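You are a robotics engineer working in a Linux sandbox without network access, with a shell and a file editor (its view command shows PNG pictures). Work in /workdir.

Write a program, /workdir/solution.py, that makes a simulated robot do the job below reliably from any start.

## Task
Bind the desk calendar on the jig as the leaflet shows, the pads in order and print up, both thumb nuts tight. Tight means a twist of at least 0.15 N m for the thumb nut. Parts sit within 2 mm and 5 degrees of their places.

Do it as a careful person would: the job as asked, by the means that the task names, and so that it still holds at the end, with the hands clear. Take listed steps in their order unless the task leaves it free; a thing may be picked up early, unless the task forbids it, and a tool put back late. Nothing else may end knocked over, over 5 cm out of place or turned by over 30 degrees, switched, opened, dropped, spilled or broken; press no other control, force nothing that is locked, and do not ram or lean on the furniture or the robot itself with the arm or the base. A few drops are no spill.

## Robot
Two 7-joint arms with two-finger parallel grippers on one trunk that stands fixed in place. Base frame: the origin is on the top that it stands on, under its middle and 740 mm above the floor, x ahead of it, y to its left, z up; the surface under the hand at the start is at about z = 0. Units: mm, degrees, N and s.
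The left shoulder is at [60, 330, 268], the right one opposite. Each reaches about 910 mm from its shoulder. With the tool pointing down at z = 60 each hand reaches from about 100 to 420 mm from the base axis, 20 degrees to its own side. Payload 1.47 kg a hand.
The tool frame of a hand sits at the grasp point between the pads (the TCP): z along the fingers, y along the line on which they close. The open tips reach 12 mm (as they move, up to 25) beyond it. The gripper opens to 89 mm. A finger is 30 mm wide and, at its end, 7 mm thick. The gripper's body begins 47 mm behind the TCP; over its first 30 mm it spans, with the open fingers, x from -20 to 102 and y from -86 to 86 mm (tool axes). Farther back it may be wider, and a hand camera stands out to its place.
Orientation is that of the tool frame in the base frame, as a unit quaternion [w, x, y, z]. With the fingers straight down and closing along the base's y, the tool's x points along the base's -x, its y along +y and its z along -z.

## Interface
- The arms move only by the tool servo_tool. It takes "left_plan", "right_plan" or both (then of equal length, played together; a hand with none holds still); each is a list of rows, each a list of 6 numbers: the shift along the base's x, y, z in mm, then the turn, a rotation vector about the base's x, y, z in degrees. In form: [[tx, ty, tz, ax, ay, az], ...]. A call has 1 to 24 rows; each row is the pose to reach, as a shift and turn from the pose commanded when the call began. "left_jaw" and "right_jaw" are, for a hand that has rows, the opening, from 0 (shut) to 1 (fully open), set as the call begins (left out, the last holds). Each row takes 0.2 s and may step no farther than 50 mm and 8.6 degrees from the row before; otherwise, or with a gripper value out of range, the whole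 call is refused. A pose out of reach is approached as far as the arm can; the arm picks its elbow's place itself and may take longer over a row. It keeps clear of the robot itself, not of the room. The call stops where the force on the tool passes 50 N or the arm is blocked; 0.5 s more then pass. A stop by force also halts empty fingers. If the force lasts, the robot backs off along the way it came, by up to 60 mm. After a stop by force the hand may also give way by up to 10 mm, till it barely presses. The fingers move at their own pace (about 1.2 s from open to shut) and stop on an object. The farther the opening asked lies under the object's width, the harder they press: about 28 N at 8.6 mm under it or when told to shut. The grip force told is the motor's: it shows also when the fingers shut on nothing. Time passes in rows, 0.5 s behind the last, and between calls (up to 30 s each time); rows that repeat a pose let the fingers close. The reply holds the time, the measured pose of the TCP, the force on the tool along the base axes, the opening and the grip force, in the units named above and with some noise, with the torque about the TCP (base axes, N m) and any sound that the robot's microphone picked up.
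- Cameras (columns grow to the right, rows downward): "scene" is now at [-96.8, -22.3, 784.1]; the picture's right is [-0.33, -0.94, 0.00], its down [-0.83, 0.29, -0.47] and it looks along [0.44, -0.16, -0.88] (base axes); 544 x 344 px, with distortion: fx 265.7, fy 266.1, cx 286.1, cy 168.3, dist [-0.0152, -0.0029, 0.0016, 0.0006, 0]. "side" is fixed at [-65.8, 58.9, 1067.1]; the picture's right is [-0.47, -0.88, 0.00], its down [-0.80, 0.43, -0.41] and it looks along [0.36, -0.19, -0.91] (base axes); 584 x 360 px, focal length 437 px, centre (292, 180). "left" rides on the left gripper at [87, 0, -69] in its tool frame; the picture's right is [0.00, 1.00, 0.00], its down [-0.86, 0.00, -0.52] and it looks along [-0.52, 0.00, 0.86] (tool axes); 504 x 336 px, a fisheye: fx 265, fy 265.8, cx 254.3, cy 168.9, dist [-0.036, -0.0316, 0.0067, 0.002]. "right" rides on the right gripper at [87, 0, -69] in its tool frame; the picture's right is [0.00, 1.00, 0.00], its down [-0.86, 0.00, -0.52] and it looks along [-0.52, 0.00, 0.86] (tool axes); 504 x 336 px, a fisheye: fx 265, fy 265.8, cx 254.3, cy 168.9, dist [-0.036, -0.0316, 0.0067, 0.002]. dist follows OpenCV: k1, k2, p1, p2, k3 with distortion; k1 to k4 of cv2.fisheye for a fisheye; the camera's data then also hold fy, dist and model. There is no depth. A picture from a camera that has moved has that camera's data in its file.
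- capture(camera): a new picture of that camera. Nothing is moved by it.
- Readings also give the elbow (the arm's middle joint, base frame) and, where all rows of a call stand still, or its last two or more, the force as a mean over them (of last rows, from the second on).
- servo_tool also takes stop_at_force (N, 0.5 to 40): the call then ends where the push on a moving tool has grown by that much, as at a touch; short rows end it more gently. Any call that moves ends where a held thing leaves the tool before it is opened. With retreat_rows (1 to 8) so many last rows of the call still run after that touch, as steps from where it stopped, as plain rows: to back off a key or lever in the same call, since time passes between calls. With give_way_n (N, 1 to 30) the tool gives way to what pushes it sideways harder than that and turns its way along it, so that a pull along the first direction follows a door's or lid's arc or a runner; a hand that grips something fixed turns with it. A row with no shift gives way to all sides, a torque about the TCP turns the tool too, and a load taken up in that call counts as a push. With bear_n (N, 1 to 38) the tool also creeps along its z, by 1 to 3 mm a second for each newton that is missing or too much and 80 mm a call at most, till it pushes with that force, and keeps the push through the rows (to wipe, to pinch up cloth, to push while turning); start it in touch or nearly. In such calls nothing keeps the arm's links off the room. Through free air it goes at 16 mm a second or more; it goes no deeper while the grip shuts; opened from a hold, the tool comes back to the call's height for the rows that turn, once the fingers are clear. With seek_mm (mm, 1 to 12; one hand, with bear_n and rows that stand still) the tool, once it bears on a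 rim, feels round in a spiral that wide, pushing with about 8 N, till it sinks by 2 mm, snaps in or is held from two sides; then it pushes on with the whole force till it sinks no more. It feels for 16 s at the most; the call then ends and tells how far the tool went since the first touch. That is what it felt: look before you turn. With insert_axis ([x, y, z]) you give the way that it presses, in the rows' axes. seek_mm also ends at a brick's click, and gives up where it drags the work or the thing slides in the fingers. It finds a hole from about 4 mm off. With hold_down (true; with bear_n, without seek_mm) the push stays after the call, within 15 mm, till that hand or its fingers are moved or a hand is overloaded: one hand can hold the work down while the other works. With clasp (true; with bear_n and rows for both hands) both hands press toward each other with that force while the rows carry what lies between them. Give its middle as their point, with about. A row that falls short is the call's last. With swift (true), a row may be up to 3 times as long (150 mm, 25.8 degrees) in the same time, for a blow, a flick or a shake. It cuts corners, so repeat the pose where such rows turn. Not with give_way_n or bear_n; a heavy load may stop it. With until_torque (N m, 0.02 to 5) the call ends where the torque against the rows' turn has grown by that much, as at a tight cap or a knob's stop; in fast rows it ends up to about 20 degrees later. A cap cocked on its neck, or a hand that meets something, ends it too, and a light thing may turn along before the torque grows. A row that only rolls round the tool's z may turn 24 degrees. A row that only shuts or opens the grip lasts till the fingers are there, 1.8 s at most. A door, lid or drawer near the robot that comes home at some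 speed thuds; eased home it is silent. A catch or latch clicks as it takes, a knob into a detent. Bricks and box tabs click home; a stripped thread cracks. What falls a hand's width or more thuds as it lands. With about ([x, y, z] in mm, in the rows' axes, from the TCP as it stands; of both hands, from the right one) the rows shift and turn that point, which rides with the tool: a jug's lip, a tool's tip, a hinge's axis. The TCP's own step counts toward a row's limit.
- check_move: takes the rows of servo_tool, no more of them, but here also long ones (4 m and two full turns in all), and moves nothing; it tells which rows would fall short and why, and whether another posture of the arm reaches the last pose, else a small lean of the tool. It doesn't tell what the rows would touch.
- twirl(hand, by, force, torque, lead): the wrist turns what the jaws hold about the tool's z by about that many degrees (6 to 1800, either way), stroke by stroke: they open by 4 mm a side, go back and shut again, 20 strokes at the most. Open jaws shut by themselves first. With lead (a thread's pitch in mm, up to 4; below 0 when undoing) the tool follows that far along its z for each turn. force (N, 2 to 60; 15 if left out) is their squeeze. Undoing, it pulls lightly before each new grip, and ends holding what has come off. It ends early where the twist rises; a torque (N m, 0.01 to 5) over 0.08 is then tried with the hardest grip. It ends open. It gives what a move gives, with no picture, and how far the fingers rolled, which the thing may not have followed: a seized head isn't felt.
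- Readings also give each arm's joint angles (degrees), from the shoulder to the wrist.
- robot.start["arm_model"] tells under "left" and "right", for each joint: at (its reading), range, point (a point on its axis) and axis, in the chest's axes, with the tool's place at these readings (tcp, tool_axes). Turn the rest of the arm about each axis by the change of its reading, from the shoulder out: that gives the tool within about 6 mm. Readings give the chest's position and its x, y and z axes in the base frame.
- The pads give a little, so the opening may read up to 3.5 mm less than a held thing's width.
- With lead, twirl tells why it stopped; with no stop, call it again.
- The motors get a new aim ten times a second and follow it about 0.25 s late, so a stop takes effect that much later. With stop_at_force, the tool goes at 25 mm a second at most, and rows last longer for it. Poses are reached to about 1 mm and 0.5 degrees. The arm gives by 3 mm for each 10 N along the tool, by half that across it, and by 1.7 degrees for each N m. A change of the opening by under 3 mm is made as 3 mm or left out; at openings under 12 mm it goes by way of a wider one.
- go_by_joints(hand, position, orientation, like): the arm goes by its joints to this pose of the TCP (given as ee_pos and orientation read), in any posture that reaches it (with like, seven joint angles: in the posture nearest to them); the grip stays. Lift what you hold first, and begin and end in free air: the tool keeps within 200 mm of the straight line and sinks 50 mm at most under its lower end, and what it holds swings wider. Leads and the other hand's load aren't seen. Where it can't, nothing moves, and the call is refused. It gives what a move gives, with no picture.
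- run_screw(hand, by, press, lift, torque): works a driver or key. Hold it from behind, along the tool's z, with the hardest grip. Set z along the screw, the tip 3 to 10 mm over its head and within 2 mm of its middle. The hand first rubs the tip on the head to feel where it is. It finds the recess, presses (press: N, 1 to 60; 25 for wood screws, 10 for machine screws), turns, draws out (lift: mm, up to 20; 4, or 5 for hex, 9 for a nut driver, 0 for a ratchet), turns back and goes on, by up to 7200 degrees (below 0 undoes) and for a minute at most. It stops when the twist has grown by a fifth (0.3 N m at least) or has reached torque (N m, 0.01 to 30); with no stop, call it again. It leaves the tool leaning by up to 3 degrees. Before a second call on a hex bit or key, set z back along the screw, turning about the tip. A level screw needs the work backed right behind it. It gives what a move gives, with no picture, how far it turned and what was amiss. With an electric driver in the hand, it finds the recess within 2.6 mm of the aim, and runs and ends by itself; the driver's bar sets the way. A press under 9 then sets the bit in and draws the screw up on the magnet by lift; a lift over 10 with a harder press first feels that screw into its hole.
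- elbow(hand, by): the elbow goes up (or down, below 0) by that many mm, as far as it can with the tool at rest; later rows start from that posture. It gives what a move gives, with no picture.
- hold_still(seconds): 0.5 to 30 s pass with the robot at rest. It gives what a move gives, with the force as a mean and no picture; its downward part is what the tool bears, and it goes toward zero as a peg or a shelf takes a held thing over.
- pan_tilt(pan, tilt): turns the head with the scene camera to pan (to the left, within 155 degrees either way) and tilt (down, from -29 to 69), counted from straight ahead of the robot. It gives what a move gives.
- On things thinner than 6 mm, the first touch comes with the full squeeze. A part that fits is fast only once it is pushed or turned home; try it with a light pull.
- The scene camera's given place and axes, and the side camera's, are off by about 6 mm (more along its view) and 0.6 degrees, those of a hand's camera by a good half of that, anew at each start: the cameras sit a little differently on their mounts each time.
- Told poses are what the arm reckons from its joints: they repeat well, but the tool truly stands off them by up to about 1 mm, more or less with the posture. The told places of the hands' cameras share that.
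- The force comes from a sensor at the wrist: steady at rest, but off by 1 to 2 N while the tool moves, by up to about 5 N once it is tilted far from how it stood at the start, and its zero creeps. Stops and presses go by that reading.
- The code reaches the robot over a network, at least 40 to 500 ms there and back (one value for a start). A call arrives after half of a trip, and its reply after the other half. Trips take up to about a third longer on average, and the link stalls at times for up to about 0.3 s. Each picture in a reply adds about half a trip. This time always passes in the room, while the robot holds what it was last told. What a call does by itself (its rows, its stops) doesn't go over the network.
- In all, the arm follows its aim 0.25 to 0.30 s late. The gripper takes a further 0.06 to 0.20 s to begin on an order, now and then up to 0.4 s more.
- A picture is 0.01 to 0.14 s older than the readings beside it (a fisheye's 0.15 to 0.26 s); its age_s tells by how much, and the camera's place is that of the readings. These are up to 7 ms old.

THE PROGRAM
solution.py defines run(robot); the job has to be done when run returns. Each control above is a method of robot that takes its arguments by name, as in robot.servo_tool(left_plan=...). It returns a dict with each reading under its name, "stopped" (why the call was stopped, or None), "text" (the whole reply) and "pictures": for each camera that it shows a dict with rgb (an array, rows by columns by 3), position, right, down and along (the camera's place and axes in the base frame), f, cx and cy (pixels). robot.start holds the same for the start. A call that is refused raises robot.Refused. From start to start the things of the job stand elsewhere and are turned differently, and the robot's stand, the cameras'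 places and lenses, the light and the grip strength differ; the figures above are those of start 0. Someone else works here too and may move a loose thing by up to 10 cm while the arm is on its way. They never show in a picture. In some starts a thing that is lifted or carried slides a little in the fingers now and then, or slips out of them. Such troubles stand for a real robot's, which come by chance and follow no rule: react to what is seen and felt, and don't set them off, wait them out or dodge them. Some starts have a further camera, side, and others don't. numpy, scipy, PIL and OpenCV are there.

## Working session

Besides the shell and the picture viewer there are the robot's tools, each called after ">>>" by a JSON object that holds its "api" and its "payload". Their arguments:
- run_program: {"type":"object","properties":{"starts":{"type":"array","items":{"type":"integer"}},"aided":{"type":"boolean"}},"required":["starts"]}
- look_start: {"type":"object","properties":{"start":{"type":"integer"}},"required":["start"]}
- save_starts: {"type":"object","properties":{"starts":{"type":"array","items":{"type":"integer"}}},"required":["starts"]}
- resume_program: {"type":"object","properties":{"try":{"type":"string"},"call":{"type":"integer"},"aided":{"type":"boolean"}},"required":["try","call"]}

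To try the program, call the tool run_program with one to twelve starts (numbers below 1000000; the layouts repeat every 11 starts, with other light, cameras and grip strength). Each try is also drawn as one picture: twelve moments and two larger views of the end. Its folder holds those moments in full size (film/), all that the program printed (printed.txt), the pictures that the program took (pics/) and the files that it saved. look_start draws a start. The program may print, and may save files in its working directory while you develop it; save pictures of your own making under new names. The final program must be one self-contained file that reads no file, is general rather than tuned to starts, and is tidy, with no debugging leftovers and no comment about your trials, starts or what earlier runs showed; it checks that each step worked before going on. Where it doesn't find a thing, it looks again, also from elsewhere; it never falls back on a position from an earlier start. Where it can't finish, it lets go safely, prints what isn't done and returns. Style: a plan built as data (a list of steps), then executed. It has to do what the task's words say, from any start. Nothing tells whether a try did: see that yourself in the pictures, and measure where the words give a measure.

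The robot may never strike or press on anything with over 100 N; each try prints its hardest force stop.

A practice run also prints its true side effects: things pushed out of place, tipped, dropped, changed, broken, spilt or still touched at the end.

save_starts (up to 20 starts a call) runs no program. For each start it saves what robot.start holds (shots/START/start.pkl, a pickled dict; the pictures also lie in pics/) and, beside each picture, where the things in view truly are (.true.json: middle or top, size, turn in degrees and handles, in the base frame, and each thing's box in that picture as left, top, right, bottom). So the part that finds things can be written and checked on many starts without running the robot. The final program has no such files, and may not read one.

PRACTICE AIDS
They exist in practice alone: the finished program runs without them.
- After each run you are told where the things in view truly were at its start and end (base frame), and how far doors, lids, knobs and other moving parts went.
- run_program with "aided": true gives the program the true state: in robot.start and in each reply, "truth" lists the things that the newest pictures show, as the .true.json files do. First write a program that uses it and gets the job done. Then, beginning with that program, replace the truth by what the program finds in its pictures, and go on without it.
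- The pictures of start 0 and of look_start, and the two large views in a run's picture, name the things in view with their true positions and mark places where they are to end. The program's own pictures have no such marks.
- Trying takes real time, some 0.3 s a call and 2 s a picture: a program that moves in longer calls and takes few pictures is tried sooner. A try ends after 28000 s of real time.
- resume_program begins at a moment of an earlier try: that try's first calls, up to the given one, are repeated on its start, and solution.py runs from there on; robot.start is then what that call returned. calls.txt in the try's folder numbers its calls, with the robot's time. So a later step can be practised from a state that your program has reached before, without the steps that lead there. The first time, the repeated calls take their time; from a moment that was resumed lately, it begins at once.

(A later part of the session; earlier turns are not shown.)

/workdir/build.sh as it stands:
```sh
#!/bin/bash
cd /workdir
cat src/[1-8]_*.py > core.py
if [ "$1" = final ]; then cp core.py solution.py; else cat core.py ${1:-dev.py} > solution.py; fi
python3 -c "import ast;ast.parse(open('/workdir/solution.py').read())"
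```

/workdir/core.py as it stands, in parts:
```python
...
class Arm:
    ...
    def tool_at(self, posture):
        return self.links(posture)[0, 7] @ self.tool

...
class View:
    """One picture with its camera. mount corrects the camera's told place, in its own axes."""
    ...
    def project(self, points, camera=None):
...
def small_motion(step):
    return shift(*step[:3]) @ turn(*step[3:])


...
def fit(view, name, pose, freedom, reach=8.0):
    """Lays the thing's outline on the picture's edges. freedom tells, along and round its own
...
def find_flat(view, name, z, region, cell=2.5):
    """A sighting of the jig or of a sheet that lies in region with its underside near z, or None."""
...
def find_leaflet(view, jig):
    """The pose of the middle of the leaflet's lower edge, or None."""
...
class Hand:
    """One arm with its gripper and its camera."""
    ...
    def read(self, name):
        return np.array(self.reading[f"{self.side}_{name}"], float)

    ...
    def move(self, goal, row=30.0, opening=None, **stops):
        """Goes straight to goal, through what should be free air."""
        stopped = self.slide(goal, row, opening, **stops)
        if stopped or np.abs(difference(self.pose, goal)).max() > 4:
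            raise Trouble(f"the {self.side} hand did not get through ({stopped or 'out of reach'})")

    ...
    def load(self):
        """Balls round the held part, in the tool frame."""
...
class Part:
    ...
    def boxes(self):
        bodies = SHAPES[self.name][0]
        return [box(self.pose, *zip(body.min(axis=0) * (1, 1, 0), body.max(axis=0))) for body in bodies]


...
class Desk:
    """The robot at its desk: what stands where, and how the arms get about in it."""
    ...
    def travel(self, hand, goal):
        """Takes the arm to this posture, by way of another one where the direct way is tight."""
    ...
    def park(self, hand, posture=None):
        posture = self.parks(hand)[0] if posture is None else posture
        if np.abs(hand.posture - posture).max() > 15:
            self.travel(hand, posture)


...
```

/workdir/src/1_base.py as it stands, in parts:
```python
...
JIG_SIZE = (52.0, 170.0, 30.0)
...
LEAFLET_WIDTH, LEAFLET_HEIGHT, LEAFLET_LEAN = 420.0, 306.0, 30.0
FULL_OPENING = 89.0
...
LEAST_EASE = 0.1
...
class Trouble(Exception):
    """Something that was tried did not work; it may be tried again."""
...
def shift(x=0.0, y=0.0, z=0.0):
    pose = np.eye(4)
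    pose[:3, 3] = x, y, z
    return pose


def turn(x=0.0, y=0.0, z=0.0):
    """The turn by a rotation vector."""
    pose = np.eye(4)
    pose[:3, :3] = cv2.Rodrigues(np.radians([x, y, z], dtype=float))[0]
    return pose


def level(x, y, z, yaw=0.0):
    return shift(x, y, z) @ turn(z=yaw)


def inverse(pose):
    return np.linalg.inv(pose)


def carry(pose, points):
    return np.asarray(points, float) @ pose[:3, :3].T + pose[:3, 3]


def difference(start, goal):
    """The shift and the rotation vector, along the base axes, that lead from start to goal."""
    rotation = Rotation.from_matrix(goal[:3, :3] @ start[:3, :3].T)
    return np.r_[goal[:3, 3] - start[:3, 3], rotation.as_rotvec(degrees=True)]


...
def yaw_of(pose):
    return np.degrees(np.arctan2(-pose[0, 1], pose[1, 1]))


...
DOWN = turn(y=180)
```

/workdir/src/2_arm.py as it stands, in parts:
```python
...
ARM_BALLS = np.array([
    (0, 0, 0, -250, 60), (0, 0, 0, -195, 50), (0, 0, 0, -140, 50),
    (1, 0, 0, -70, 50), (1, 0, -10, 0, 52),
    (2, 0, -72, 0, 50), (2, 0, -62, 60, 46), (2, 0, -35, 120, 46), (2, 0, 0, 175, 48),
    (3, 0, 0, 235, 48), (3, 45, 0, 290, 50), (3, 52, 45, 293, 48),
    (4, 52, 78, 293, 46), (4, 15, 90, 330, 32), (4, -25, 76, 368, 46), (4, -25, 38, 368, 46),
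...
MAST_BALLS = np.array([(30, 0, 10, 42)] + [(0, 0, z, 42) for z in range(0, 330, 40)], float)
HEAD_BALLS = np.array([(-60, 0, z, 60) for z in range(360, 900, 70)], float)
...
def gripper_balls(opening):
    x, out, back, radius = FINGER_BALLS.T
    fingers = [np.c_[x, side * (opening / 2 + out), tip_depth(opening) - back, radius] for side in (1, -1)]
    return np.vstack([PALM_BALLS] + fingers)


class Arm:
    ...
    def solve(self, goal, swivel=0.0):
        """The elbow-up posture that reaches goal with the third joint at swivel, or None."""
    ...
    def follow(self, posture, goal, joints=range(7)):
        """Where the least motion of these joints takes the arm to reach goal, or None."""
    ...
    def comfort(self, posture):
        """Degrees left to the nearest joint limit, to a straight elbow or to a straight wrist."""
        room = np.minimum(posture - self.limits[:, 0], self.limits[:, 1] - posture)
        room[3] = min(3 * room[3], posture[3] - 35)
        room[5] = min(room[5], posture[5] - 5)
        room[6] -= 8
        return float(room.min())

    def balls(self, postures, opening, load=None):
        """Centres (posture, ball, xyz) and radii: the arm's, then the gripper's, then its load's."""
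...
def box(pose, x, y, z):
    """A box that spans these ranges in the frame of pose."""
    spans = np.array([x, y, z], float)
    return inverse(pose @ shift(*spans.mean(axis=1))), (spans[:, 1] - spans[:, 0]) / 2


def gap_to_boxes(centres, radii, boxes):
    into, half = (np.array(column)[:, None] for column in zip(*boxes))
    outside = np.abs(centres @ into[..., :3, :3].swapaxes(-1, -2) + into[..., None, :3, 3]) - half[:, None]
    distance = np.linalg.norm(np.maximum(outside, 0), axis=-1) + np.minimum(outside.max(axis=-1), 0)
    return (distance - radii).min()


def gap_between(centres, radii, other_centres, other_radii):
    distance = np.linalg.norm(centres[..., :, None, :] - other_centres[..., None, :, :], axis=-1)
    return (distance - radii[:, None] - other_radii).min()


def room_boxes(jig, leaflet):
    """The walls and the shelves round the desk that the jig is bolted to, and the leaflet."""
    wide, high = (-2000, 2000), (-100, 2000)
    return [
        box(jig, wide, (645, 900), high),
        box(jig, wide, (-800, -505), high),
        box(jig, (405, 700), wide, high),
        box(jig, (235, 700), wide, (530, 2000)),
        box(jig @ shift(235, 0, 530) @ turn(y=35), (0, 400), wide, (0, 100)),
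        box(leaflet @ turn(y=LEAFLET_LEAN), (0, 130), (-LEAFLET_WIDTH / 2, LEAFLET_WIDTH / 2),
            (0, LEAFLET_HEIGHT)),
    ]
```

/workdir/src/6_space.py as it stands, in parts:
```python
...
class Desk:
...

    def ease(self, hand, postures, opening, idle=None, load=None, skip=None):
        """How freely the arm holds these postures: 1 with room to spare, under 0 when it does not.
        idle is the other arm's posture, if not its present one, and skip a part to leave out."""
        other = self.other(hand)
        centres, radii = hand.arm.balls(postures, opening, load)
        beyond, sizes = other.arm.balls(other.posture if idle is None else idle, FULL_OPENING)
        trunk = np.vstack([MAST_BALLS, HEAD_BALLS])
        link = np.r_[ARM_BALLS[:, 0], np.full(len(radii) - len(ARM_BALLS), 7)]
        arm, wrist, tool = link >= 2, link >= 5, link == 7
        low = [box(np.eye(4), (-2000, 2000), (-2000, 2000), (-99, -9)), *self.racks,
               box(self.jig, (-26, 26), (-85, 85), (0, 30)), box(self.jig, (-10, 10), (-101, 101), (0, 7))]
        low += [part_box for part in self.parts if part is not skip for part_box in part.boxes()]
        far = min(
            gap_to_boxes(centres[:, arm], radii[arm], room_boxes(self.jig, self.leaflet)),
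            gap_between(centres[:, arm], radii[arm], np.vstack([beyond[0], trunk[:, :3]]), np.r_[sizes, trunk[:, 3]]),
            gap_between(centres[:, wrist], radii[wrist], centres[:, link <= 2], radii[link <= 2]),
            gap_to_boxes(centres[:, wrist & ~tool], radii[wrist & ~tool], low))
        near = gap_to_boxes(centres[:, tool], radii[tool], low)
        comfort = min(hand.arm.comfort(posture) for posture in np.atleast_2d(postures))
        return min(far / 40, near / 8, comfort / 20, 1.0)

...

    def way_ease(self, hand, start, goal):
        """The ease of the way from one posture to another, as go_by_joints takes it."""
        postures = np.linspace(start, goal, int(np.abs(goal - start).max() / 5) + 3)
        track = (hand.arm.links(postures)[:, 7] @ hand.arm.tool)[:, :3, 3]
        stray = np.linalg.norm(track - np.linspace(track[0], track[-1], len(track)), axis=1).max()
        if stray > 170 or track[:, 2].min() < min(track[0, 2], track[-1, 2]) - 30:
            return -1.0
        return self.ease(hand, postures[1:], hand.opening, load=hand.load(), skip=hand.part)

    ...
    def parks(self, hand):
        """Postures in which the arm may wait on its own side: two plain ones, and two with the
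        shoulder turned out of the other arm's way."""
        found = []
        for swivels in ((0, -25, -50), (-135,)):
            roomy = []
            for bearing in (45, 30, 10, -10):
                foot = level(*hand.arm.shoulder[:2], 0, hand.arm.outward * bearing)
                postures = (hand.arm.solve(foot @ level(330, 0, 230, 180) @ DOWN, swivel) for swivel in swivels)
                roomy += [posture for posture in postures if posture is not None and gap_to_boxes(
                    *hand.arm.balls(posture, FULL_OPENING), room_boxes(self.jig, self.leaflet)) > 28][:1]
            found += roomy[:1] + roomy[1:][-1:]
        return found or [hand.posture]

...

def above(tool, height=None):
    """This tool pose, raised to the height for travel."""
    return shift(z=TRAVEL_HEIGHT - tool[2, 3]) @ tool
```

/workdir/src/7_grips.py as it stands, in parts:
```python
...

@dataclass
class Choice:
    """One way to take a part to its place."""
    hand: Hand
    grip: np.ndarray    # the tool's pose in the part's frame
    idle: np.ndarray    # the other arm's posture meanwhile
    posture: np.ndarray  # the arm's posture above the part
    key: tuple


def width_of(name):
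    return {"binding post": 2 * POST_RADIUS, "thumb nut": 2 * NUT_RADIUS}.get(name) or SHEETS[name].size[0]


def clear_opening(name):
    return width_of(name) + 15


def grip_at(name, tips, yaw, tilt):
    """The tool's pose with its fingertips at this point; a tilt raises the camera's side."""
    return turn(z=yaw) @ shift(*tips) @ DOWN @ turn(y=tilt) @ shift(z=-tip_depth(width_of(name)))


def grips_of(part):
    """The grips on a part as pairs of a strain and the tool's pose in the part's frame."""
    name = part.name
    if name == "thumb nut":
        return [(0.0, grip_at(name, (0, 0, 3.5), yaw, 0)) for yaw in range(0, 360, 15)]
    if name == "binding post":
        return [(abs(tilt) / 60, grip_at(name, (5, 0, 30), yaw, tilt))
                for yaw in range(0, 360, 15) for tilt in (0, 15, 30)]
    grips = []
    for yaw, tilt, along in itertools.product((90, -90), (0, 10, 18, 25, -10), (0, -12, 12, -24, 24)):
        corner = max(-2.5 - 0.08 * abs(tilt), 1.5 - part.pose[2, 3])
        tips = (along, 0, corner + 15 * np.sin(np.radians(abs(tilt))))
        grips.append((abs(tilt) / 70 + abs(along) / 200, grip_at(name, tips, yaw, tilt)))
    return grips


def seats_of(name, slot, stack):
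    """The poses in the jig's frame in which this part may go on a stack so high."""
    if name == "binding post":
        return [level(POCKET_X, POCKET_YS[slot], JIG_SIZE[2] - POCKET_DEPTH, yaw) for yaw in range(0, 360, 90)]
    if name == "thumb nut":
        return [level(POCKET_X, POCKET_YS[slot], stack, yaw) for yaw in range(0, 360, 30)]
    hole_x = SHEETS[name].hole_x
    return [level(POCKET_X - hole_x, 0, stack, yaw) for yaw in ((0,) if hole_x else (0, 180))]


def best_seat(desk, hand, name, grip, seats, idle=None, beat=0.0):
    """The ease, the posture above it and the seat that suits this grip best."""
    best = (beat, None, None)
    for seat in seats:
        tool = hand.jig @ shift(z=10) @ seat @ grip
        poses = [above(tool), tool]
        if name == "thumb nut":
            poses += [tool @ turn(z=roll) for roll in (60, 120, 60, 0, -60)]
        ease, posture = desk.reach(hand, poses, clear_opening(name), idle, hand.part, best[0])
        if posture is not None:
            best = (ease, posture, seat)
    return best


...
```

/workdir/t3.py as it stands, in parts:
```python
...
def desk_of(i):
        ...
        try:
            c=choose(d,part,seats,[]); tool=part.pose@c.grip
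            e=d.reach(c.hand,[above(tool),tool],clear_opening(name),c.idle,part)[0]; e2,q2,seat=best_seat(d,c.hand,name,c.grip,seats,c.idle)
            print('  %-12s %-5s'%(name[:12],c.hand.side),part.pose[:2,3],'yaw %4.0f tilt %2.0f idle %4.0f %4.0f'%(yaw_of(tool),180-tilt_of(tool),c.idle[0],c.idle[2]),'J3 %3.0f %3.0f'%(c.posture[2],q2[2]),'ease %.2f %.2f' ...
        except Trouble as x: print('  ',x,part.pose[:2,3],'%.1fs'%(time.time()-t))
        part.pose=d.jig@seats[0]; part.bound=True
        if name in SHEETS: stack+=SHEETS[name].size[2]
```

```bash
cd /workdir; python3 - <<'E'
s=open('src/6_space.py').read()
a=s.index('    def ease('); b=s.index('    def way_ease')
s=s[:a]+'''    def low_boxes(self, skip=None):
        """Boxes round all that lies on the desk but the part skip, and round the desk itself."""
        return [box(np.eye(4), (-2000, 2000), (-2000, 2000), (-99, -9)), *self.racks,
                box(self.jig, (-26, 26), (-85, 85), (0, 30)), box(self.jig, (-10, 10), (-101, 101), (0, 7)),
                *(part_box for part in self.parts if part is not skip for part_box in part.boxes())]

    def ease(self, hand, postures, opening, low, idle=None, load=None):
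        """How freely the arm holds these postures: 1 with room to spare, under 0 when it does not.
        idle is the other arm's posture, if not its present one."""
        other = self.other(hand)
        centres, radii = hand.arm.balls(postures, opening, load)
        beyond, sizes = other.arm.balls(other.posture if idle is None else idle, FULL_OPENING)
        robot = np.vstack([np.c_[beyond[0], sizes], MAST_BALLS, HEAD_BALLS])
        link = np.r_[ARM_BALLS[:, 0], np.full(len(radii) - len(ARM_BALLS), 7)]
        shoulder, arm, wrist, tool, forearm = (
            (centres[:, links], radii[links])
            for links in (link <= 2, link >= 2, link >= 5, link == 7, (link == 5) | (link == 6)))
        return min(
            1.0,
            gap_to_boxes(*arm, room_boxes(self.jig)) / 40,
            gap_to_boxes(*arm, [leaflet_box(self.leaflet)]) / 25,
            gap_between(*arm, robot[:, :3], robot[:, 3]) / 35,
            gap_between(*wrist, *shoulder) / 35,
            gap_to_boxes(*forearm, low) / 30,
            gap_to_boxes(*tool, low) / 7,
            min(hand.arm.comfort(posture) for posture in np.atleast_2d(postures)) / 20)

    def reach(self, hand, poses, opening, low, idle=None, beat=0.0):
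        """The ease and the first posture of the best way through these poses, if it beats beat."""
        best = (beat, None)
        gripper = gripper_balls(opening)
        centres = np.array([carry(pose, gripper[:, :3]) for pose in poses])
        most = min(1.0, gap_to_boxes(centres, gripper[:, 3], [*low, leaflet_box(self.leaflet)]) / 7)
        for swivel in (0, -20, 20, -40, 40, -60):
            strain = abs(swivel) / 400
            postures = [hand.arm.solve(poses[0], swivel) if most - strain > best[0] else None]
            if postures[0] is None and swivel == 0:
                break
            for pose in poses[1:]:
                postures.append(None if postures[-1] is None else hand.arm.follow(postures[-1], pose))
            if postures[-1] is not None:
                ease = self.ease(hand, postures, opening, low, idle) - strain
                best = (ease, postures[0]) if ease > best[0] else best
        return best

'''+s[b:]
s=s.replace("return self.ease(hand, postures[1:], hand.opening, load=hand.load(), skip=hand.part)","return self.ease(hand, postures[1:], hand.opening, self.low_boxes(hand.part), load=hand.load())")
s=s.replace("((0, -25, -50), (-135,))","((0, 25), (-135,))").replace("room_boxes(self.jig, self.leaflet)) > 28","room) > 28").replace('''        found = []
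        for swivels''','''        found, room = [], [*room_boxes(self.jig), leaflet_box(self.leaflet)]
        for swivels''')
s=s.replace("def above(tool, height=None)","def above(tool)")
open('src/6_space.py','w').write(s)

s=open('src/2_arm.py').read()
a=s.index('def room_boxes')
s=s[:a]+'''def room_boxes(jig):
    """The walls and the shelves round the desk that the jig is bolted to."""
    wide, high = (-2000, 2000), (-100, 2000)
    return [
        box(jig, wide, (645, 900), high),
        box(jig, wide, (-800, -505), high),
        box(jig, (405, 700), wide, high),
        box(jig, (235, 700), wide, (530, 2000)),
        box(jig @ shift(235, 0, 530) @ turn(y=35), (0, 400), wide, (0, 100)),
    ]


def leaflet_box(leaflet):
    return box(leaflet @ turn(y=LEAFLET_LEAN), (0, 130), (-LEAFLET_WIDTH / 2, LEAFLET_WIDTH / 2), (0, LEAFLET_HEIGHT))
'''
open('src/2_arm.py','w').write(s)

s=open('src/7_grips.py').read()
a=s.index('@dataclass'); b=s.index('def width_of')
s=s[:a]+'''@dataclass
class Choice:
    """One way to take a part to a seat."""
    merit: float
    hand: Hand
    grip: np.ndarray        # the tool's pose in the part's frame
    idle: np.ndarray        # the other arm's posture meanwhile
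    posture: np.ndarray     # the arm's posture above the part
    key: tuple


'''+s[b:]
a=s.index('def grips_of'); b=s.index('def seats_of')
s=s[:a]+'''def grips_of(part, to_bind):
    """The grips on a part as pairs of a strain and the tool's pose in the part's frame. A nut
    that is to be screwed on has to sit on the tool's axis."""
    name, yaws = part.name, range(0, 360, 15)
    if name == "thumb nut":
        ways = [(0, 0)] if to_bind else itertools.product((0, -7, 7), (0, 15, 30))
        return [(abs(along) / 50 + tilt / 100, grip_at(name, (along, 0, 3.5 + tilt / 4), yaw, tilt))
                for along, tilt in ways for yaw in yaws]
    if name == "binding post":
        return [(tilt / 70, grip_at(name, (5, 0, 30 + tilt / 8), yaw, tilt)) for tilt in (0, 15, 30) for yaw in yaws]
    grips = []
    for yaw, tilt, along in itertools.product((90, -90), (0, 10, 20, 30, 40, -10), (0, -12, 12, -23, 23)):
        corner = max(-2.5 - 0.05 * abs(tilt), 1.5 - part.pose[2, 3])
        lean = np.radians(tilt)
        tips = (along + 15 * np.sign(tilt) * (1 - np.cos(lean)), 0, corner + 15 * abs(np.sin(lean)))
        grips.append((abs(tilt) / 80 + abs(along) / 200, grip_at(name, tips, yaw, tilt)))
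    return grips


'''+s[b:]
a=s.index('def best_seat')
s=s[:a]+'''def spare_seats(desk, part):
    """Poses in the jig's frame at the roomiest place on the desk between the arms."""
    things = [*desk.low_boxes(part)[1:], leaflet_box(desk.leaflet)]
    spots = [(x, y, 15.0) for x in range(230, 440, 20) for y in range(-220, 160, 20)]
    x, y, _ = max(spots, key=lambda spot: gap_to_boxes(np.array([[spot]]), 0, things))
    return [inverse(desk.jig) @ level(x, y, 0, yaw) for yaw in range(0, 360, 45)]


def best_seat(desk, hand, part, grip, seats, idle=None, beat=0.0):
    """The ease, the posture above it and the seat that suit this grip best."""
    best, low = (beat, None, None), desk.low_boxes(part)
    for seat in seats:
        tool = hand.jig @ shift(z=10) @ seat @ grip
        poses = [above(tool), tool]
        if part.name == "thumb nut" and seat[2, 3] > JIG_SIZE[2]:
            poses += [tool @ turn(z=roll) for roll in (60, 120, 60, 0, -60)]
        ease, posture = desk.reach(hand, poses, clear_opening(part.name), low, idle, best[0])
        if posture is not None:
            best = (ease, posture, seat)
    return best


def choose(desk, part, seats, grips, mishaps):
    """The best way to take this part to one of the seats, or None; mishaps lists ways that failed."""
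    options = []
    for hand in desk.hands:
        for index, idle in enumerate(desk.parks(desk.other(hand))):
            switch = 0.05 * (np.abs(desk.other(hand).posture - idle).max() > 15)
            for number, (strain, grip) in enumerate(grips):
                key = (part.name, hand.side, number)
                options.append((strain + switch + 0.06 * index + 0.3 * mishaps.count(key), hand, idle, grip, key))
    best, low, opening = None, desk.low_boxes(part), clear_opening(part.name)
    for strain, hand, idle, grip, key in sorted(options, key=lambda option: option[0]):
        beat = LEAST_EASE if best is None else best.merit + strain + 0.03
        if beat >= 1:
            break
        tool = part.pose @ grip
        ease, posture = desk.reach(hand, [above(tool), tool], opening, low, idle, beat)
        if posture is not None:
            seat_ease, seat_posture, _ = best_seat(desk, hand, part, grip, seats, idle, beat)
            if seat_posture is not None:
                best = Choice(min(ease, seat_ease) - strain, hand, grip, idle, posture, key)
    return best
'''
open('src/7_grips.py','w').write(s)
s=open('t3.py').read()
s=s.replace("c=choose(d,part,seats,[]); tool","c=choose(d,part,seats,grips_of(part,True),[])\n            if c is None or (name=='thumb nut' and c.merit<0.5): print('  relay, direct merit',c and c.merit); seats=spare_seats(d,part); c=choose(d,part,seats,grips_of(part,False),[])\n            if c is None: raise Trouble('none')\n            tool")
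s=s.replace("clear_opening(name),c.idle,part)[0]","clear_opening(name),d.low_boxes(part),c.idle)[0]").replace("best_seat(d,c.hand,name,","best_seat(d,c.hand,part,").replace("part.pose=d.jig@seats[0]","part.pose=d.jig@seats_of(name,slot,stack)[0]")
open('t3.py','w').write(s)
E
./build.sh final; (python3 t3.py 0 1 2 3 4 5 > /tmp/a.txt &  python3 t3.py 6 7 8 9 10 > /tmp/b.txt; wait); cat /tmp/a.txt /tmp/b.txt | grep -v "tilt [ 1]0 .*ease \(1.00\|0.[89].\) \(1.00\|0.9.\) [0-6]\.[0-9]s" | cut -c1-130
```

```text
layout 0 [2, 4] [[(-19, 25), (136, -135)], [(-45, 0), (10, 0), (81, -135), (136, -135)]]
layout 1 [2, 4] [[(-19, 25), (136, -135)], [(-45, 0), (10, 0), (81, -135), (136, -135)]]
  relay, direct merit 0.03761494587263875
  thumb nut    left  [ 149. -281.] yaw -170 tilt  0 idle  136 -135 J3   0  40 ease 0.46 0.90 37.8s
layout 2 [2, 4] [[(-19, 25), (136, -135)], [(-45, 0), (10, 0), (81, -135), (136, -135)]]
  binding post left  [ 323. -157.] yaw  -10 tilt 30 idle  -45    0 J3   0   0 ease 1.00 1.00 0.6s
layout 3 [4, 4] [[(-10, 0), (10, 0), (116, -135), (136, -135)], [(-30, 0), (10, 0), (96, -135), (136, -135)]]
  blue pad     left  [ 181. -356.] yaw   84 tilt 30 idle   10    0 J3 -20 -20 ease 0.14 0.25 20.6s
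layout 4 [2, 4] [[(-19, 25), (136, -135)], [(-45, 0), (10, 0), (81, -135), (136, -135)]]
  binding post right [ 543. -396.] yaw  155 tilt  0 idle  -19   25 J3   0   0 ease 0.67 1.00 3.4s
  pink pad     left  [533. 240.] yaw   89 tilt  0 idle  -45    0 J3   0   0 ease 0.75 1.00 1.2s
  blue pad     right [ 205. -385.] yaw  -94 tilt 30 idle  -19   25 J3 -20   0 ease 0.88 0.93 7.2s
  thumb nut    left  [ 240. -261.] yaw   47 tilt  0 idle  -45    0 J3   0   0 ease 0.67 1.00 0.7s
layout 5 [2, 4] [[(-19, 25), (136, -135)], [(-45, 0), (10, 0), (81, -135), (136, -135)]]
  orange pad   right [177. 249.] yaw  -90 tilt 10 idle  136 -135 J3   0   0 ease 0.44 1.00 15.3s
  green cover  left  [270. 248.] yaw  -90 tilt 20 idle  -45    0 J3  40 -40 ease 0.90 0.90 5.7s
  relay, direct merit None
  thumb nut    left  [ 329. -141.] yaw    7 tilt 15 idle  -45    0 J3   0   0 ease 1.00 1.00 1.0s
layout 6 [2, 4] [[(-19, 25), (136, -135)], [(-45, 0), (10, 0), (81, -135), (136, -135)]]
  binding post left  [ 229. -295.] yaw   62 tilt 15 idle  -45    0 J3   0   0 ease 1.00 1.00 3.5s
layout 7 [2, 4] [[(-19, 25), (136, -135)], [(-45, 0), (10, 0), (81, -135), (136, -135)]]
  thumb nut    left  [ 198. -220.] yaw  103 tilt  0 idle   81 -135 J3  40   0 ease 0.69 1.00 19.6s
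layout 8 [2, 4] [[(-19, 25), (136, -135)], [(-45, 0), (10, 0), (81, -135), (136, -135)]]
  blue pad     right [ 222. -388.] yaw  -92 tilt 20 idle  -19   25 J3 -60   0 ease 0.85 1.00 2.7s
layout 9 [2, 4] [[(-19, 25), (136, -135)], [(-45, 0), (10, 0), (81, -135), (136, -135)]]
  orange pad   left  [274. 256.] yaw  -97 tilt 20 idle  -45    0 J3  40 -40 ease 0.89 0.90 3.0s
layout 10 [2, 4] [[(-19, 25), (136, -135)], [(-45, 0), (10, 0), (81, -135), (136, -135)]]
  binding post left  [597. 142.] yaw  -77 tilt  0 idle  -45    0 J3   0   0 ease 0.38 1.00 1.7s
```

```bash
cd /workdir; mv src/7_grips.py src/7a_grips.py; sed -i 's#cat src/\[1-8\]_\*.py#cat src/[1-9]*.py#' build.sh
cat > src/7b_look.py <<'E'


# ---------------------------------------------------------------- looking round

class Lookout:
    """Finds the jig and the parts, and keeps the desk's record of them."""

    def __init__(self, desk):
        self.desk = desk

    def view_of(self, picture, mount=(0.0,) * 6):
        balls = [hand.arm.balls(hand.posture, hand.opening) for hand in self.desk.hands]
        centres = np.vstack([MAST_BALLS[:, :3]] + [centres[0] for centres, _ in balls])
        radii = np.concatenate([MAST_BALLS[:, 3]] + [radii for _, radii in balls])
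        return View(picture, (centres, radii), self.desk.leaflet, mount)

    def look(self, hand):
        return self.view_of(self.desk.robot.capture(camera=hand.side)["pictures"][hand.side], hand.mount)

    def overviews(self):
        """Pictures of the whole desk: those of the start, then new ones with the head turned."""
        robot = self.desk.robot
        yield from (robot.start["pictures"][name] for name in ("scene", "side") if name in robot.start["pictures"])
        for pan, tilt in ((-15, 58), (10, 62), (-35, 55), (0, 48)):
            robot.pan_tilt(pan=pan, tilt=tilt)
            yield robot.capture(camera="scene")["pictures"]["scene"]

    def find_jig(self):
        desk = self.desk
        for picture in self.overviews():
            view = self.view_of(picture)
            seen = find_flat(view, "jig", 0, (300, 0, 450), 4.0)
            leaflet = None if seen is None else find_leaflet(view, seen.pose)
            if leaflet is not None:
                desk.jig, desk.leaflet = on_desk(seen.pose), leaflet
                return
        raise Trouble("the jig and its leaflet were not found")

    def calibrate(self, hand):
        """Looks at the jig from four sides and two heights, and so learns how the camera sits."""
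        desk, sightings = self.desk, []
        desk.park(desk.other(hand))
        x, y = desk.jig[:2, 3]
        bearing = np.degrees(np.arctan2(y - hand.arm.shoulder[1], x - hand.arm.shoulder[0]))
        poses = [level(x, y, 200, bearing + roll) @ DOWN for roll in (50, 135, 225, 310)]
        stops = [desk.reach(hand, [pose, shift(z=-115) @ pose], FULL_OPENING, desk.low_boxes(), beat=0.3)[1]
                 for pose in poses]
        stops = [posture for posture in stops if posture is not None]
        for posture in sorted(stops, key=lambda posture: posture[6], reverse=bool(hand.posture[6] > 0)):
            desk.travel(hand, posture)
            for drop in (0, 115):
                if drop:
                    hand.move(shift(z=-drop) @ hand.pose)
                view = self.look(hand)
                seen = find_flat(view, "jig", 0, (x, y, 45))
                sightings += [] if seen is None else [(view, seen.pose)]
        if len(sightings) < 4:
            raise Trouble(f"the {hand.side} camera does not show the jig")
        hand.mount, hand.jig = calibration(sightings)
        desk.leaflet = shift(*(hand.jig - desk.jig)[:3, 3]) @ desk.leaflet
        desk.jig = hand.jig
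        for view, _ in sightings:
            view.camera = view.told @ small_motion(hand.mount)
        return [view for view, _ in sightings]

    def look_from(self, x, y, hands):
        """A view of the desk round this point by the first hand that gets there, or None."""
        desk = self.desk
        for hand in hands:
            idle, options = desk.parks(desk.other(hand))[0], []
            for yaw, (height, back) in itertools.product(range(0, 360, 45), ((220, 0), (170, 60))):
                pose = level(x, y, height, yaw) @ shift(-back) @ DOWN
                ease, posture = desk.reach(hand, [pose], hand.opening, desk.low_boxes(), idle, 0.5)
                if posture is not None:
                    options.append((ease - back / 400 - np.abs(posture - hand.posture).max() / 1000, posture))
            if options:
                desk.park(desk.other(hand), idle)
                desk.travel(hand, max(options, key=lambda option: option[0])[1])
                return self.look(hand)
        return None


def on_desk(pose):
    return level(pose[0, 3], pose[1, 3], 0, yaw_of(pose))


def calibration(sightings):
    """The camera's mount and the jig's pose that agree best with these views of the jig."""
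    views, poses = zip(*sightings)
    values = np.r_[np.zeros(6), poses[0][:2, 3], yaw_of(poses[0])]
    for reach in (5.0, 3.0):
        edges = [fit(view, "jig", pose, (3, 3, 3, 0.5, 0.5, 1), reach) for view, pose in zip(views, poses)]

        def misses(values):
            jig = level(*values[6:8], 0, values[8])
            return np.concatenate([
                ((view.project(carry(jig, seen.points), view.told @ small_motion(values[:6])) - seen.pixels)
                 * seen.outward).sum(axis=1) for view, seen in zip(views, edges)] + [values[:6] / 10])

        values = least_squares(misses, least_squares(misses, values).x, loss="cauchy", f_scale=0.5).x
        jig = level(*values[6:8], 0, values[8])
        poses = [view.camera @ inverse(view.told @ small_motion(values[:6])) @ jig for view in views]
    if np.median(np.abs(misses(values))) > 1.5:
        raise Trouble("the views of the jig do not agree")
    return values[:6], jig
E
cat > devcommon.py <<'E'


# ================================================================ development hook
import pickle, time, traceback
np.set_printoptions(precision=2, suppress=True, linewidth=200)
VIEWS = []
_view_init = View.__init__
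def _init(self, picture, robot_balls, leaflet=None, mount=(0.0,) * 6):
    _view_init(self, picture, robot_balls, leaflet, mount)
    self.number = len(VIEWS)
    VIEWS.append(dict(picture=picture, balls=robot_balls, leaflet=leaflet, mount=np.array(mount), hands=[(h.side, h.pose, h.opening, h.jig, h.part and h.part.name, h.grip) for h in DESK[0].hands]))
View.__init__ = _init
DESK = []
_desk_init = Desk.__init__
def _dinit(self, robot):
    _desk_init(self, robot); DESK.append(self)
Desk.__init__ = _dinit
_go = Hand.go
def go(self, posture):
    before = self.posture; t = self.reading["time"]
    _go(self, posture)
    e = self.posture - posture
    if np.abs(e).max() > 6 or VERBOSE: print("  go", self.side, before.round(), "->", posture.round(), "err", e.round(), "%.1fs" % (self.reading["time"] - t))
Hand.go = go
VERBOSE = False
def dump():
    pickle.dump(dict(views=VIEWS, mounts={h.side: h.mount for h in DESK[0].hands}, jigs={h.side: h.jig for h in DESK[0].hands}), open("views.pkl", "wb"))
E
cat > dev_survey.py <<'E'
_cal = calibration
def calibration(sightings):
    m, jig = _cal(sightings)
    print("mount", m, "jig", jig[:2, 3], round(yaw_of(jig), 2))
    for view, _ in sightings:
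        view.camera = view.told @ small_motion(m)
        s = fit(view, "jig", jig, (3, 3, 3, 0, 0, 1), 3); print("    ", difference(jig, s.pose)[[0, 1, 2, 5]], np.round([s.shown, s.support, s.openings], 2))
    return m, jig
def run(robot):
    global VERBOSE
    VERBOSE = True
    desk = Desk(robot); eyes = Lookout(desk)
    try:
        eyes.find_jig(); print(desk.jig[:2, 3], desk.leaflet[:2, 3])
        for hand, spots in zip(desk.hands, (((250, 0), (450, 0), (450, 250), (250, 250)), ((450, -250), (450, -450), (250, -450)))):
            eyes.calibrate(hand)
            for x, y in spots:
                print("look", x, y, eyes.look_from(x, y, [hand, desk.other(hand)]) is not None)
        for h in desk.hands:
            for q in desk.parks(h)[::-1]: desk.park(h, q)
            desk.park(h)
    except Exception:
        traceback.print_exc()
    print("time", desk.hands[0].reading["time"])
    dump()
E
cat devcommon.py dev_survey.py > /tmp/hook.py; ./build.sh /tmp/hook.py
```

```text
(no output)
```

>>> {"api": "run_program", "payload": {"starts": [14]}}

```text
start 14: the program ran to its end; ended at 50 s after 29 calls; force stops 0; side effects: none; picture: runs/007_start14/film.png
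truly, at the start (base frame, mm): back board middle [274.0, -367.0, 19.0], turned -96.0 degrees; orange pad middle [214.0, 265.0, 20.0], turned -71.0 degrees; yellow pad middle [366.0, -377.0, 20.0], turned -96.0 degrees; pink pad middle [390.0, 326.0, 20.0], turned -71.0 degrees; blue pad middle [181.0, -356.0, 20.0], turned -96.0 degrees; green cover middle [302.0, 296.0, 19.0], turned -71.0 degrees; walnut header bar middle [310.0, 41.0, 5.0], turned 17.0 degrees; binding post middle [314.0, -203.0, 25.0], turned -112.0 degrees; binding post middle [351.0, -219.0, 25.0], turned 144.0 degrees; thumb nut middle [167.0, -57.0, 7.0], turned 129.0 degrees; thumb nut middle [295.0, -121.0, 7.0], turned 90.0 degrees; leaflet middle [541.0, -60.0, 133.0], turned -90.0 degrees; pad board middle [274.0, -367.0, 9.0], turned -96.0 degrees; pocket notebook middle [547.0, -530.0, 6.0], turned -86.0 degrees
truly, at the end (base frame, mm): back board middle [274.0, -367.0, 19.0], turned -96.0 degrees; orange pad middle [214.0, 265.0, 20.0], turned -71.0 degrees; yellow pad middle [366.0, -377.0, 20.0], turned -96.0 degrees; pink pad middle [390.0, 326.0, 20.0], turned -71.0 degrees; blue pad middle [181.0, -356.0, 20.0], turned -96.0 degrees; green cover middle [302.0, 296.0, 19.0], turned -71.0 degrees; walnut header bar middle [310.0, 41.0, 5.0], turned 17.0 degrees; binding post middle [314.0, -203.0, 25.0], turned -112.0 degrees; binding post middle [351.0, -219.0, 25.0], turned 144.0 degrees; thumb nut middle [167.0, -57.0, 7.0], turned 129.0 degrees; thumb nut middle [295.0, -121.0, 7.0], turned 90.0 degrees; pad board middle [302.0, 296.0, 9.0], turned -71.0 degrees; pad board middle [274.0, -367.0, 9.0], turned -96.0 degrees; pocket notebook middle [547.0, -530.0, 6.0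], turned -86.0 degrees; twine ball middle [577.0, 440.0, 37.0], turned -86.0 degrees; leaflet middle [541.0, -60.0, 133.0], turned -90.0 degrees
 9.  84. 138.] -> [-31. -51.  -2. 170.  -2.  61.  33.] err [ 0. -0. -0.  0. -0. -0.  0.] 4.6s
  go right [-31. -52.  -2. 170.  -2.  61.  34.] -> [-30. -28.   0. 143.  -0.  65.  -0.] err [ 1.  0. -1. -0. -0.  0.  1.] 1.6s
  go left [  41.    1.    6.  100.   -0.   79. -133.] -> [  69.    6.    0.  115.    0.   59. -130.] err [-0.  0.  0. -0. -0.  0.  0.] 1.6s
  go left [  66.    9.    3.  119.   -1.   52. -130.] -> [ 69.   6.   0. 115.   0.  59. -45.] err [-0. -0.  0.  0. -0. -0. -0.] 2.6s
  go left [ 67.   9.   2. 119.  -1.  51. -45.] -> [ 69.   6.   0. 115.   0.  59.  45.] err [ 1. -0. -1.  0. -0. -0.  0.] 2.7s
  go left [ 68.   9.   1. 119.  -0.  51.  46.] -> [ 69.   6.   0. 115.   0.  59. 130.] err [ 2. -0. -2.  0.  0. -0. -0.] 2.7s
mount [25.99  3.81  3.39 -0.33 -8.06 13.05] jig [ 236.17 -124.8 ] -15.34
     [-0.23 -0.23  0.41  0.09] [1.   0.99 1.  ]
     [-0.05  0.12  0.38  0.01] [0.93 0.98 1.  ]
     [-0.24  0.16  0.86  0.08] [1.   0.96 1.  ]
     [-0.25  0.01  0.2  -0.03] [1.   0.89 1.  ]
     [ 0.17  0.42 -0.25 -0.  ] [1. 1. 1.]
     [-0.08 -0.07 -0.45  0.04] [0.93 0.93 1.  ]
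     [ 0.3  -0.01  0.16 -0.03] [1. 1. 1.]
     [-0.4  -0.05 -0.37  0.  ] [1.   0.98 1.  ]
  go left [ 70.   9.  -1. 119.   0.  51. 130.] -> [ 60. -16.   0. 135.   0.  61. 105.] err [-1. -0.  1.  0.  0. -0. -1.] 1.5s
look 250 0 True
  go left [ 59. -17.   1. 136.   0.  61. 104.] -> [ 35.   5.   0. 121.   0.  54. 125.] err [ 9. -0. -9.  0.  1. -0. -1.] 3.0s
look 450 0 True
  go left [ 43.   4.  -9. 122.   1.  54. 124.] -> [ 12. -13.   0. 132.   0.  61. 147.] err [-0.  0.  0. -0.  0.  0.  0.] 3.0s
look 450 250 True
Traceback (most recent call last):
  File "solution.py", line 1067, in run
    print("look", x, y, eyes.look_from(x, y, [hand, desk.other(hand)]) is not None)
                        ~~~~~~~~~~~~~~^^^^^^^^^^^^^^^^^^^^^^^^^^^^^^^^
  File "solution.py", line 995, in look_from
    desk.travel(hand, max(options, key=lambda option: option[0])[1])
    ~~~~~~~~~~~^^^^^^^^^^^^^^^^^^^^^^^^^^^^^^^^^^^^^^^^^^^^^^^^^^^^^
  File "solution.py", line 788, in travel
    hand.go(posture)
    ~~~~~~~^^^^^^^^^
  File "solution.py", line 1043, in go
    _go(self, posture)
    ~~~^^^^^^^^^^^^^^^
  File "solution.py", line 665, in go
    raise Trouble(f"the {self.side} arm was stopped on its way ({stopped})")
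<run_path>.Trouble: the left arm was stopped on its way (stopped (left hand): the arm was blocked (forearm on something outside); the commanded pose is now the measured one)
time 49.5
```

```bash
cd /workdir; tail -4 runs/007_start14/calls.txt | cut -c1-600; head -5 runs/007_start14/printed.txt; ls runs/007_start14/film runs/007_start14/pics | tr '\n' ' '; python3 -c "
from PIL import Image
im=Image.open('runs/007_start14/film.png'); print(im.size); im.thumbnail((1500,1500)); im.save('/tmp/m.png')"
```

```text
26 43.4 s capture
27 46.1 s go_by_joints
28 46.4 s capture
29 49.5 s go_by_joints
[ 236.02 -129.68] [452.02 -65.68]
  go right [-59. -28.  20. 123.   9.  84. 138.] -> [-31. -51.  -2. 170.  -2.  61.  33.] err [ 0. -0. -0.  0. -0. -0.  0.] 4.6s
  go right [-31. -52.  -2. 170.  -2.  61.  34.] -> [-30. -28.   0. 143.  -0.  65.  -0.] err [ 1.  0. -1. -0. -0.  0.  1.] 1.6s
  go left [  41.    1.    6.  100.   -0.   79. -133.] -> [  69.    6.    0.  115.    0.   59. -130.] err [-0.  0.  0. -0. -0.  0.  0.] 1.6s
  go left [  66.    9.    3.  119.   -1.   52. -130.] -> [ 69.   6.   0. 115.   0.  59. -45.] err [-0. -0.  0.  0. -0. -0. -0.] 2.6s
runs/007_start14/film: 00_0s.png 01_6s.png 02_13s.png 03_13s.png 04_18s.png 05_24s.png 06_29s.png 07_34s.png 08_40s.png 09_40s.png 10_46s.png 11_50s.png  runs/007_start14/pics: 000_left.json 000_left.png 000_right.json 000_right.png 000_scene.json 000_scene.png 000_side.json 000_side.png 005_left.json 005_left.png 007_left.json 007_left.png 011_left.json 011_left.png 014_left.json 014_left.png 018_left.json 018_left.png 020_left.json 020_left.png 024_left.json 024_left.png 027_left.json 027_left.png 031_left.json 031_left.png 033_left.json 033_left.png 036_left.json 036_left.png (1280, 1000)
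```

View /tmp/m.png

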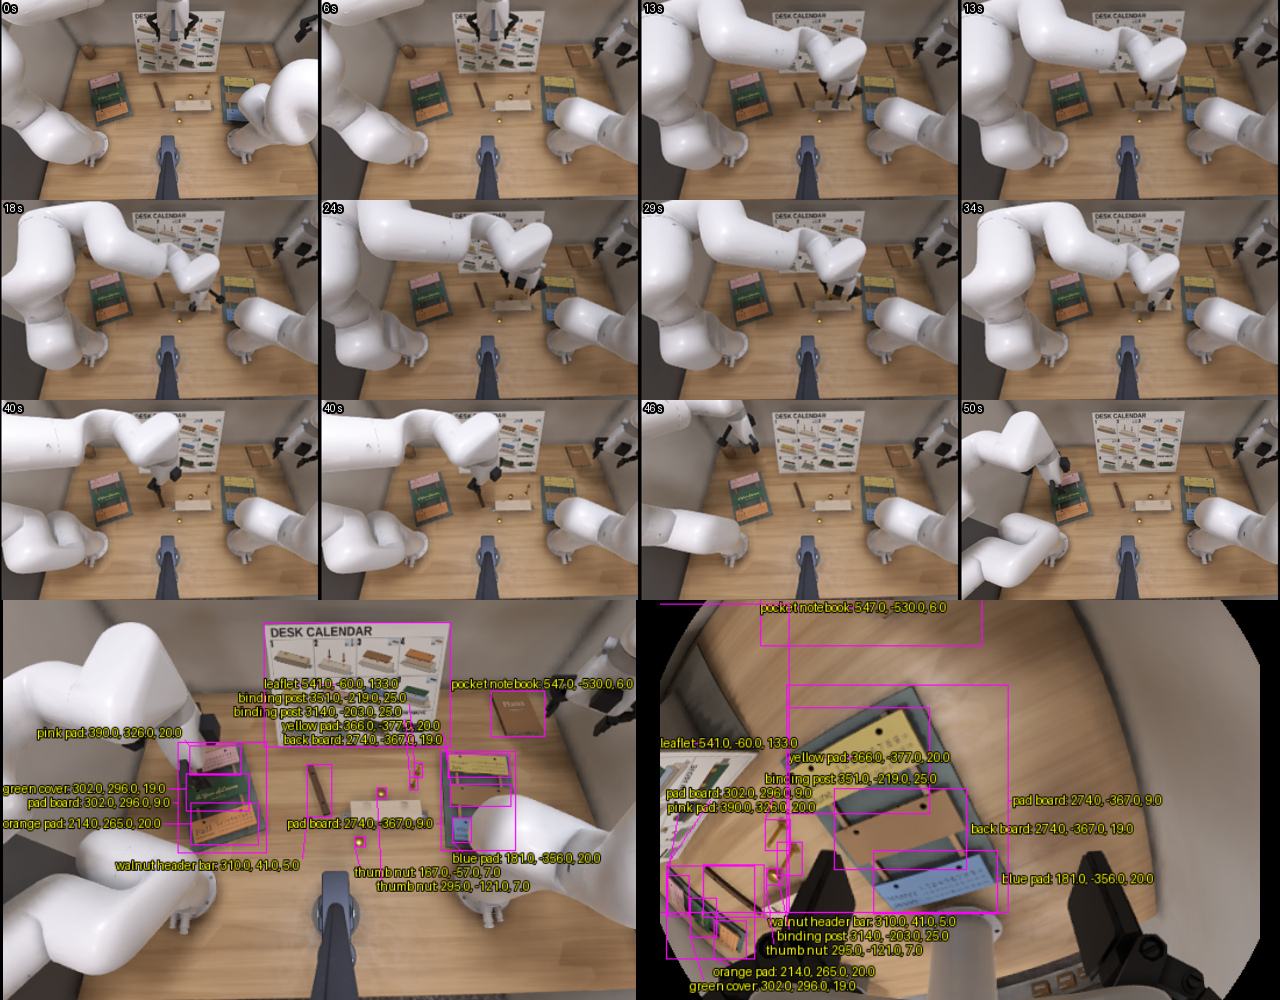

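```bash
cd /workdir; cat > t5.py <<'E'
from t4 import *
d=desk_of(3); good=d.jig; d.jig=level(236.17,-124.8,0,-15.34); d.parts=[]; d.racks=[]; h=d.hands[0]
h.reading['left_joint angles']=[12,-13,0,132,0,61,147]; h.reading['left_ee_pos']=[450,250,220]; idle=d.parks(d.hands[1])[0]; h.reading['right_joint angles']=list(idle)
def trav(hand,q):
    print(q.round())
    for s in np.linspace(0,1,6):
        c,r=hand.arm.balls(hand.posture+(q-hand.posture)*s,89); print(round(s,1),'wrong room',round(gap_to_boxes(c,r,room_boxes(d.jig))),'right room',round(gap_to_boxes(c,r,room_boxes(good))),hand.arm.tool_at(hand.posture+(q-hand.posture)*s)[:3,3])
d.travel=trav; L=Lookout(d); L.look=lambda h:1; L.look_from(250,250,[h])
E
python3 t5.py
```

```text
[ 23. -58.   0. 161.  -0.  77. 113.]
0.0 wrong room 88 right room -8 [449.55 247.21 220.43]
0.2 wrong room 126 right room 24 [405.99 242.68 233.54]
0.4 wrong room 127 right room 41 [363.12 241.18 239.71]
0.6 wrong room 121 right room 24 [322.13 242.3  239.19]
0.8 wrong room 112 right room 7 [284.12 245.46 232.42]
1.0 wrong room 101 right room -12 [250. 250. 220.]
```

```bash
cd /workdir; python3 - <<'E'
s=open('src/7b_look.py').read()
a=s.index('        poses = [level(x, y, 200'); b=s.index('        desk.leaflet = shift(*(hand.jig')
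s=s[:a]+'''        stops = []
        for roll in (50, 135, 225, 310):
            low = level(x, y, 85, bearing + roll) @ DOWN
            ways = [desk.reach(hand, [low @ shift(0, aside, -110), low], FULL_OPENING, desk.low_boxes(), beat=0.3)
                    for aside in (70, -70)]
            posture = max(ways, key=lambda way: way[0])[1]
            stops += [] if posture is None else [(posture, low)]
        for posture, low in sorted(stops, key=lambda stop: stop[0][6], reverse=bool(hand.posture[6] > 0)):
            desk.travel(hand, posture)
            views = [self.look(hand)]
            hand.move(low)
            for view in views + [self.look(hand)]:
                seen = find_flat(view, "jig", 0, (x, y, 45))
                sightings += [] if seen is None else [(view, seen.pose)]
        if len(sightings) < 4:
            raise Trouble(f"the {hand.side} camera does not show the jig")
        hand.mount, hand.jig = calibration(sightings)
        if np.abs(hand.mount[3:]).max() > 3:
            raise Trouble(f"the views of the jig by the {hand.side} camera make no sense")
'''+s[b:]
s=s.replace("+ [values[:6] / 10])","+ [values[:6] / (10, 10, 10, 1, 1, 1)])")
open('src/7b_look.py','w').write(s)
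E
cat devcommon.py dev_survey.py > /tmp/hook.py; ./build.sh /tmp/hook.py
cat > out.sh <<'E'
#!/bin/bash
# prints printed.txt of the newest run of each given start
for s in "$@"; do d=$(ls -d /workdir/runs/*_start$s | tail -1); echo "== $d"; cat $d/printed.txt; done
E
chmod +x out.sh
```

```text
(no output)
```

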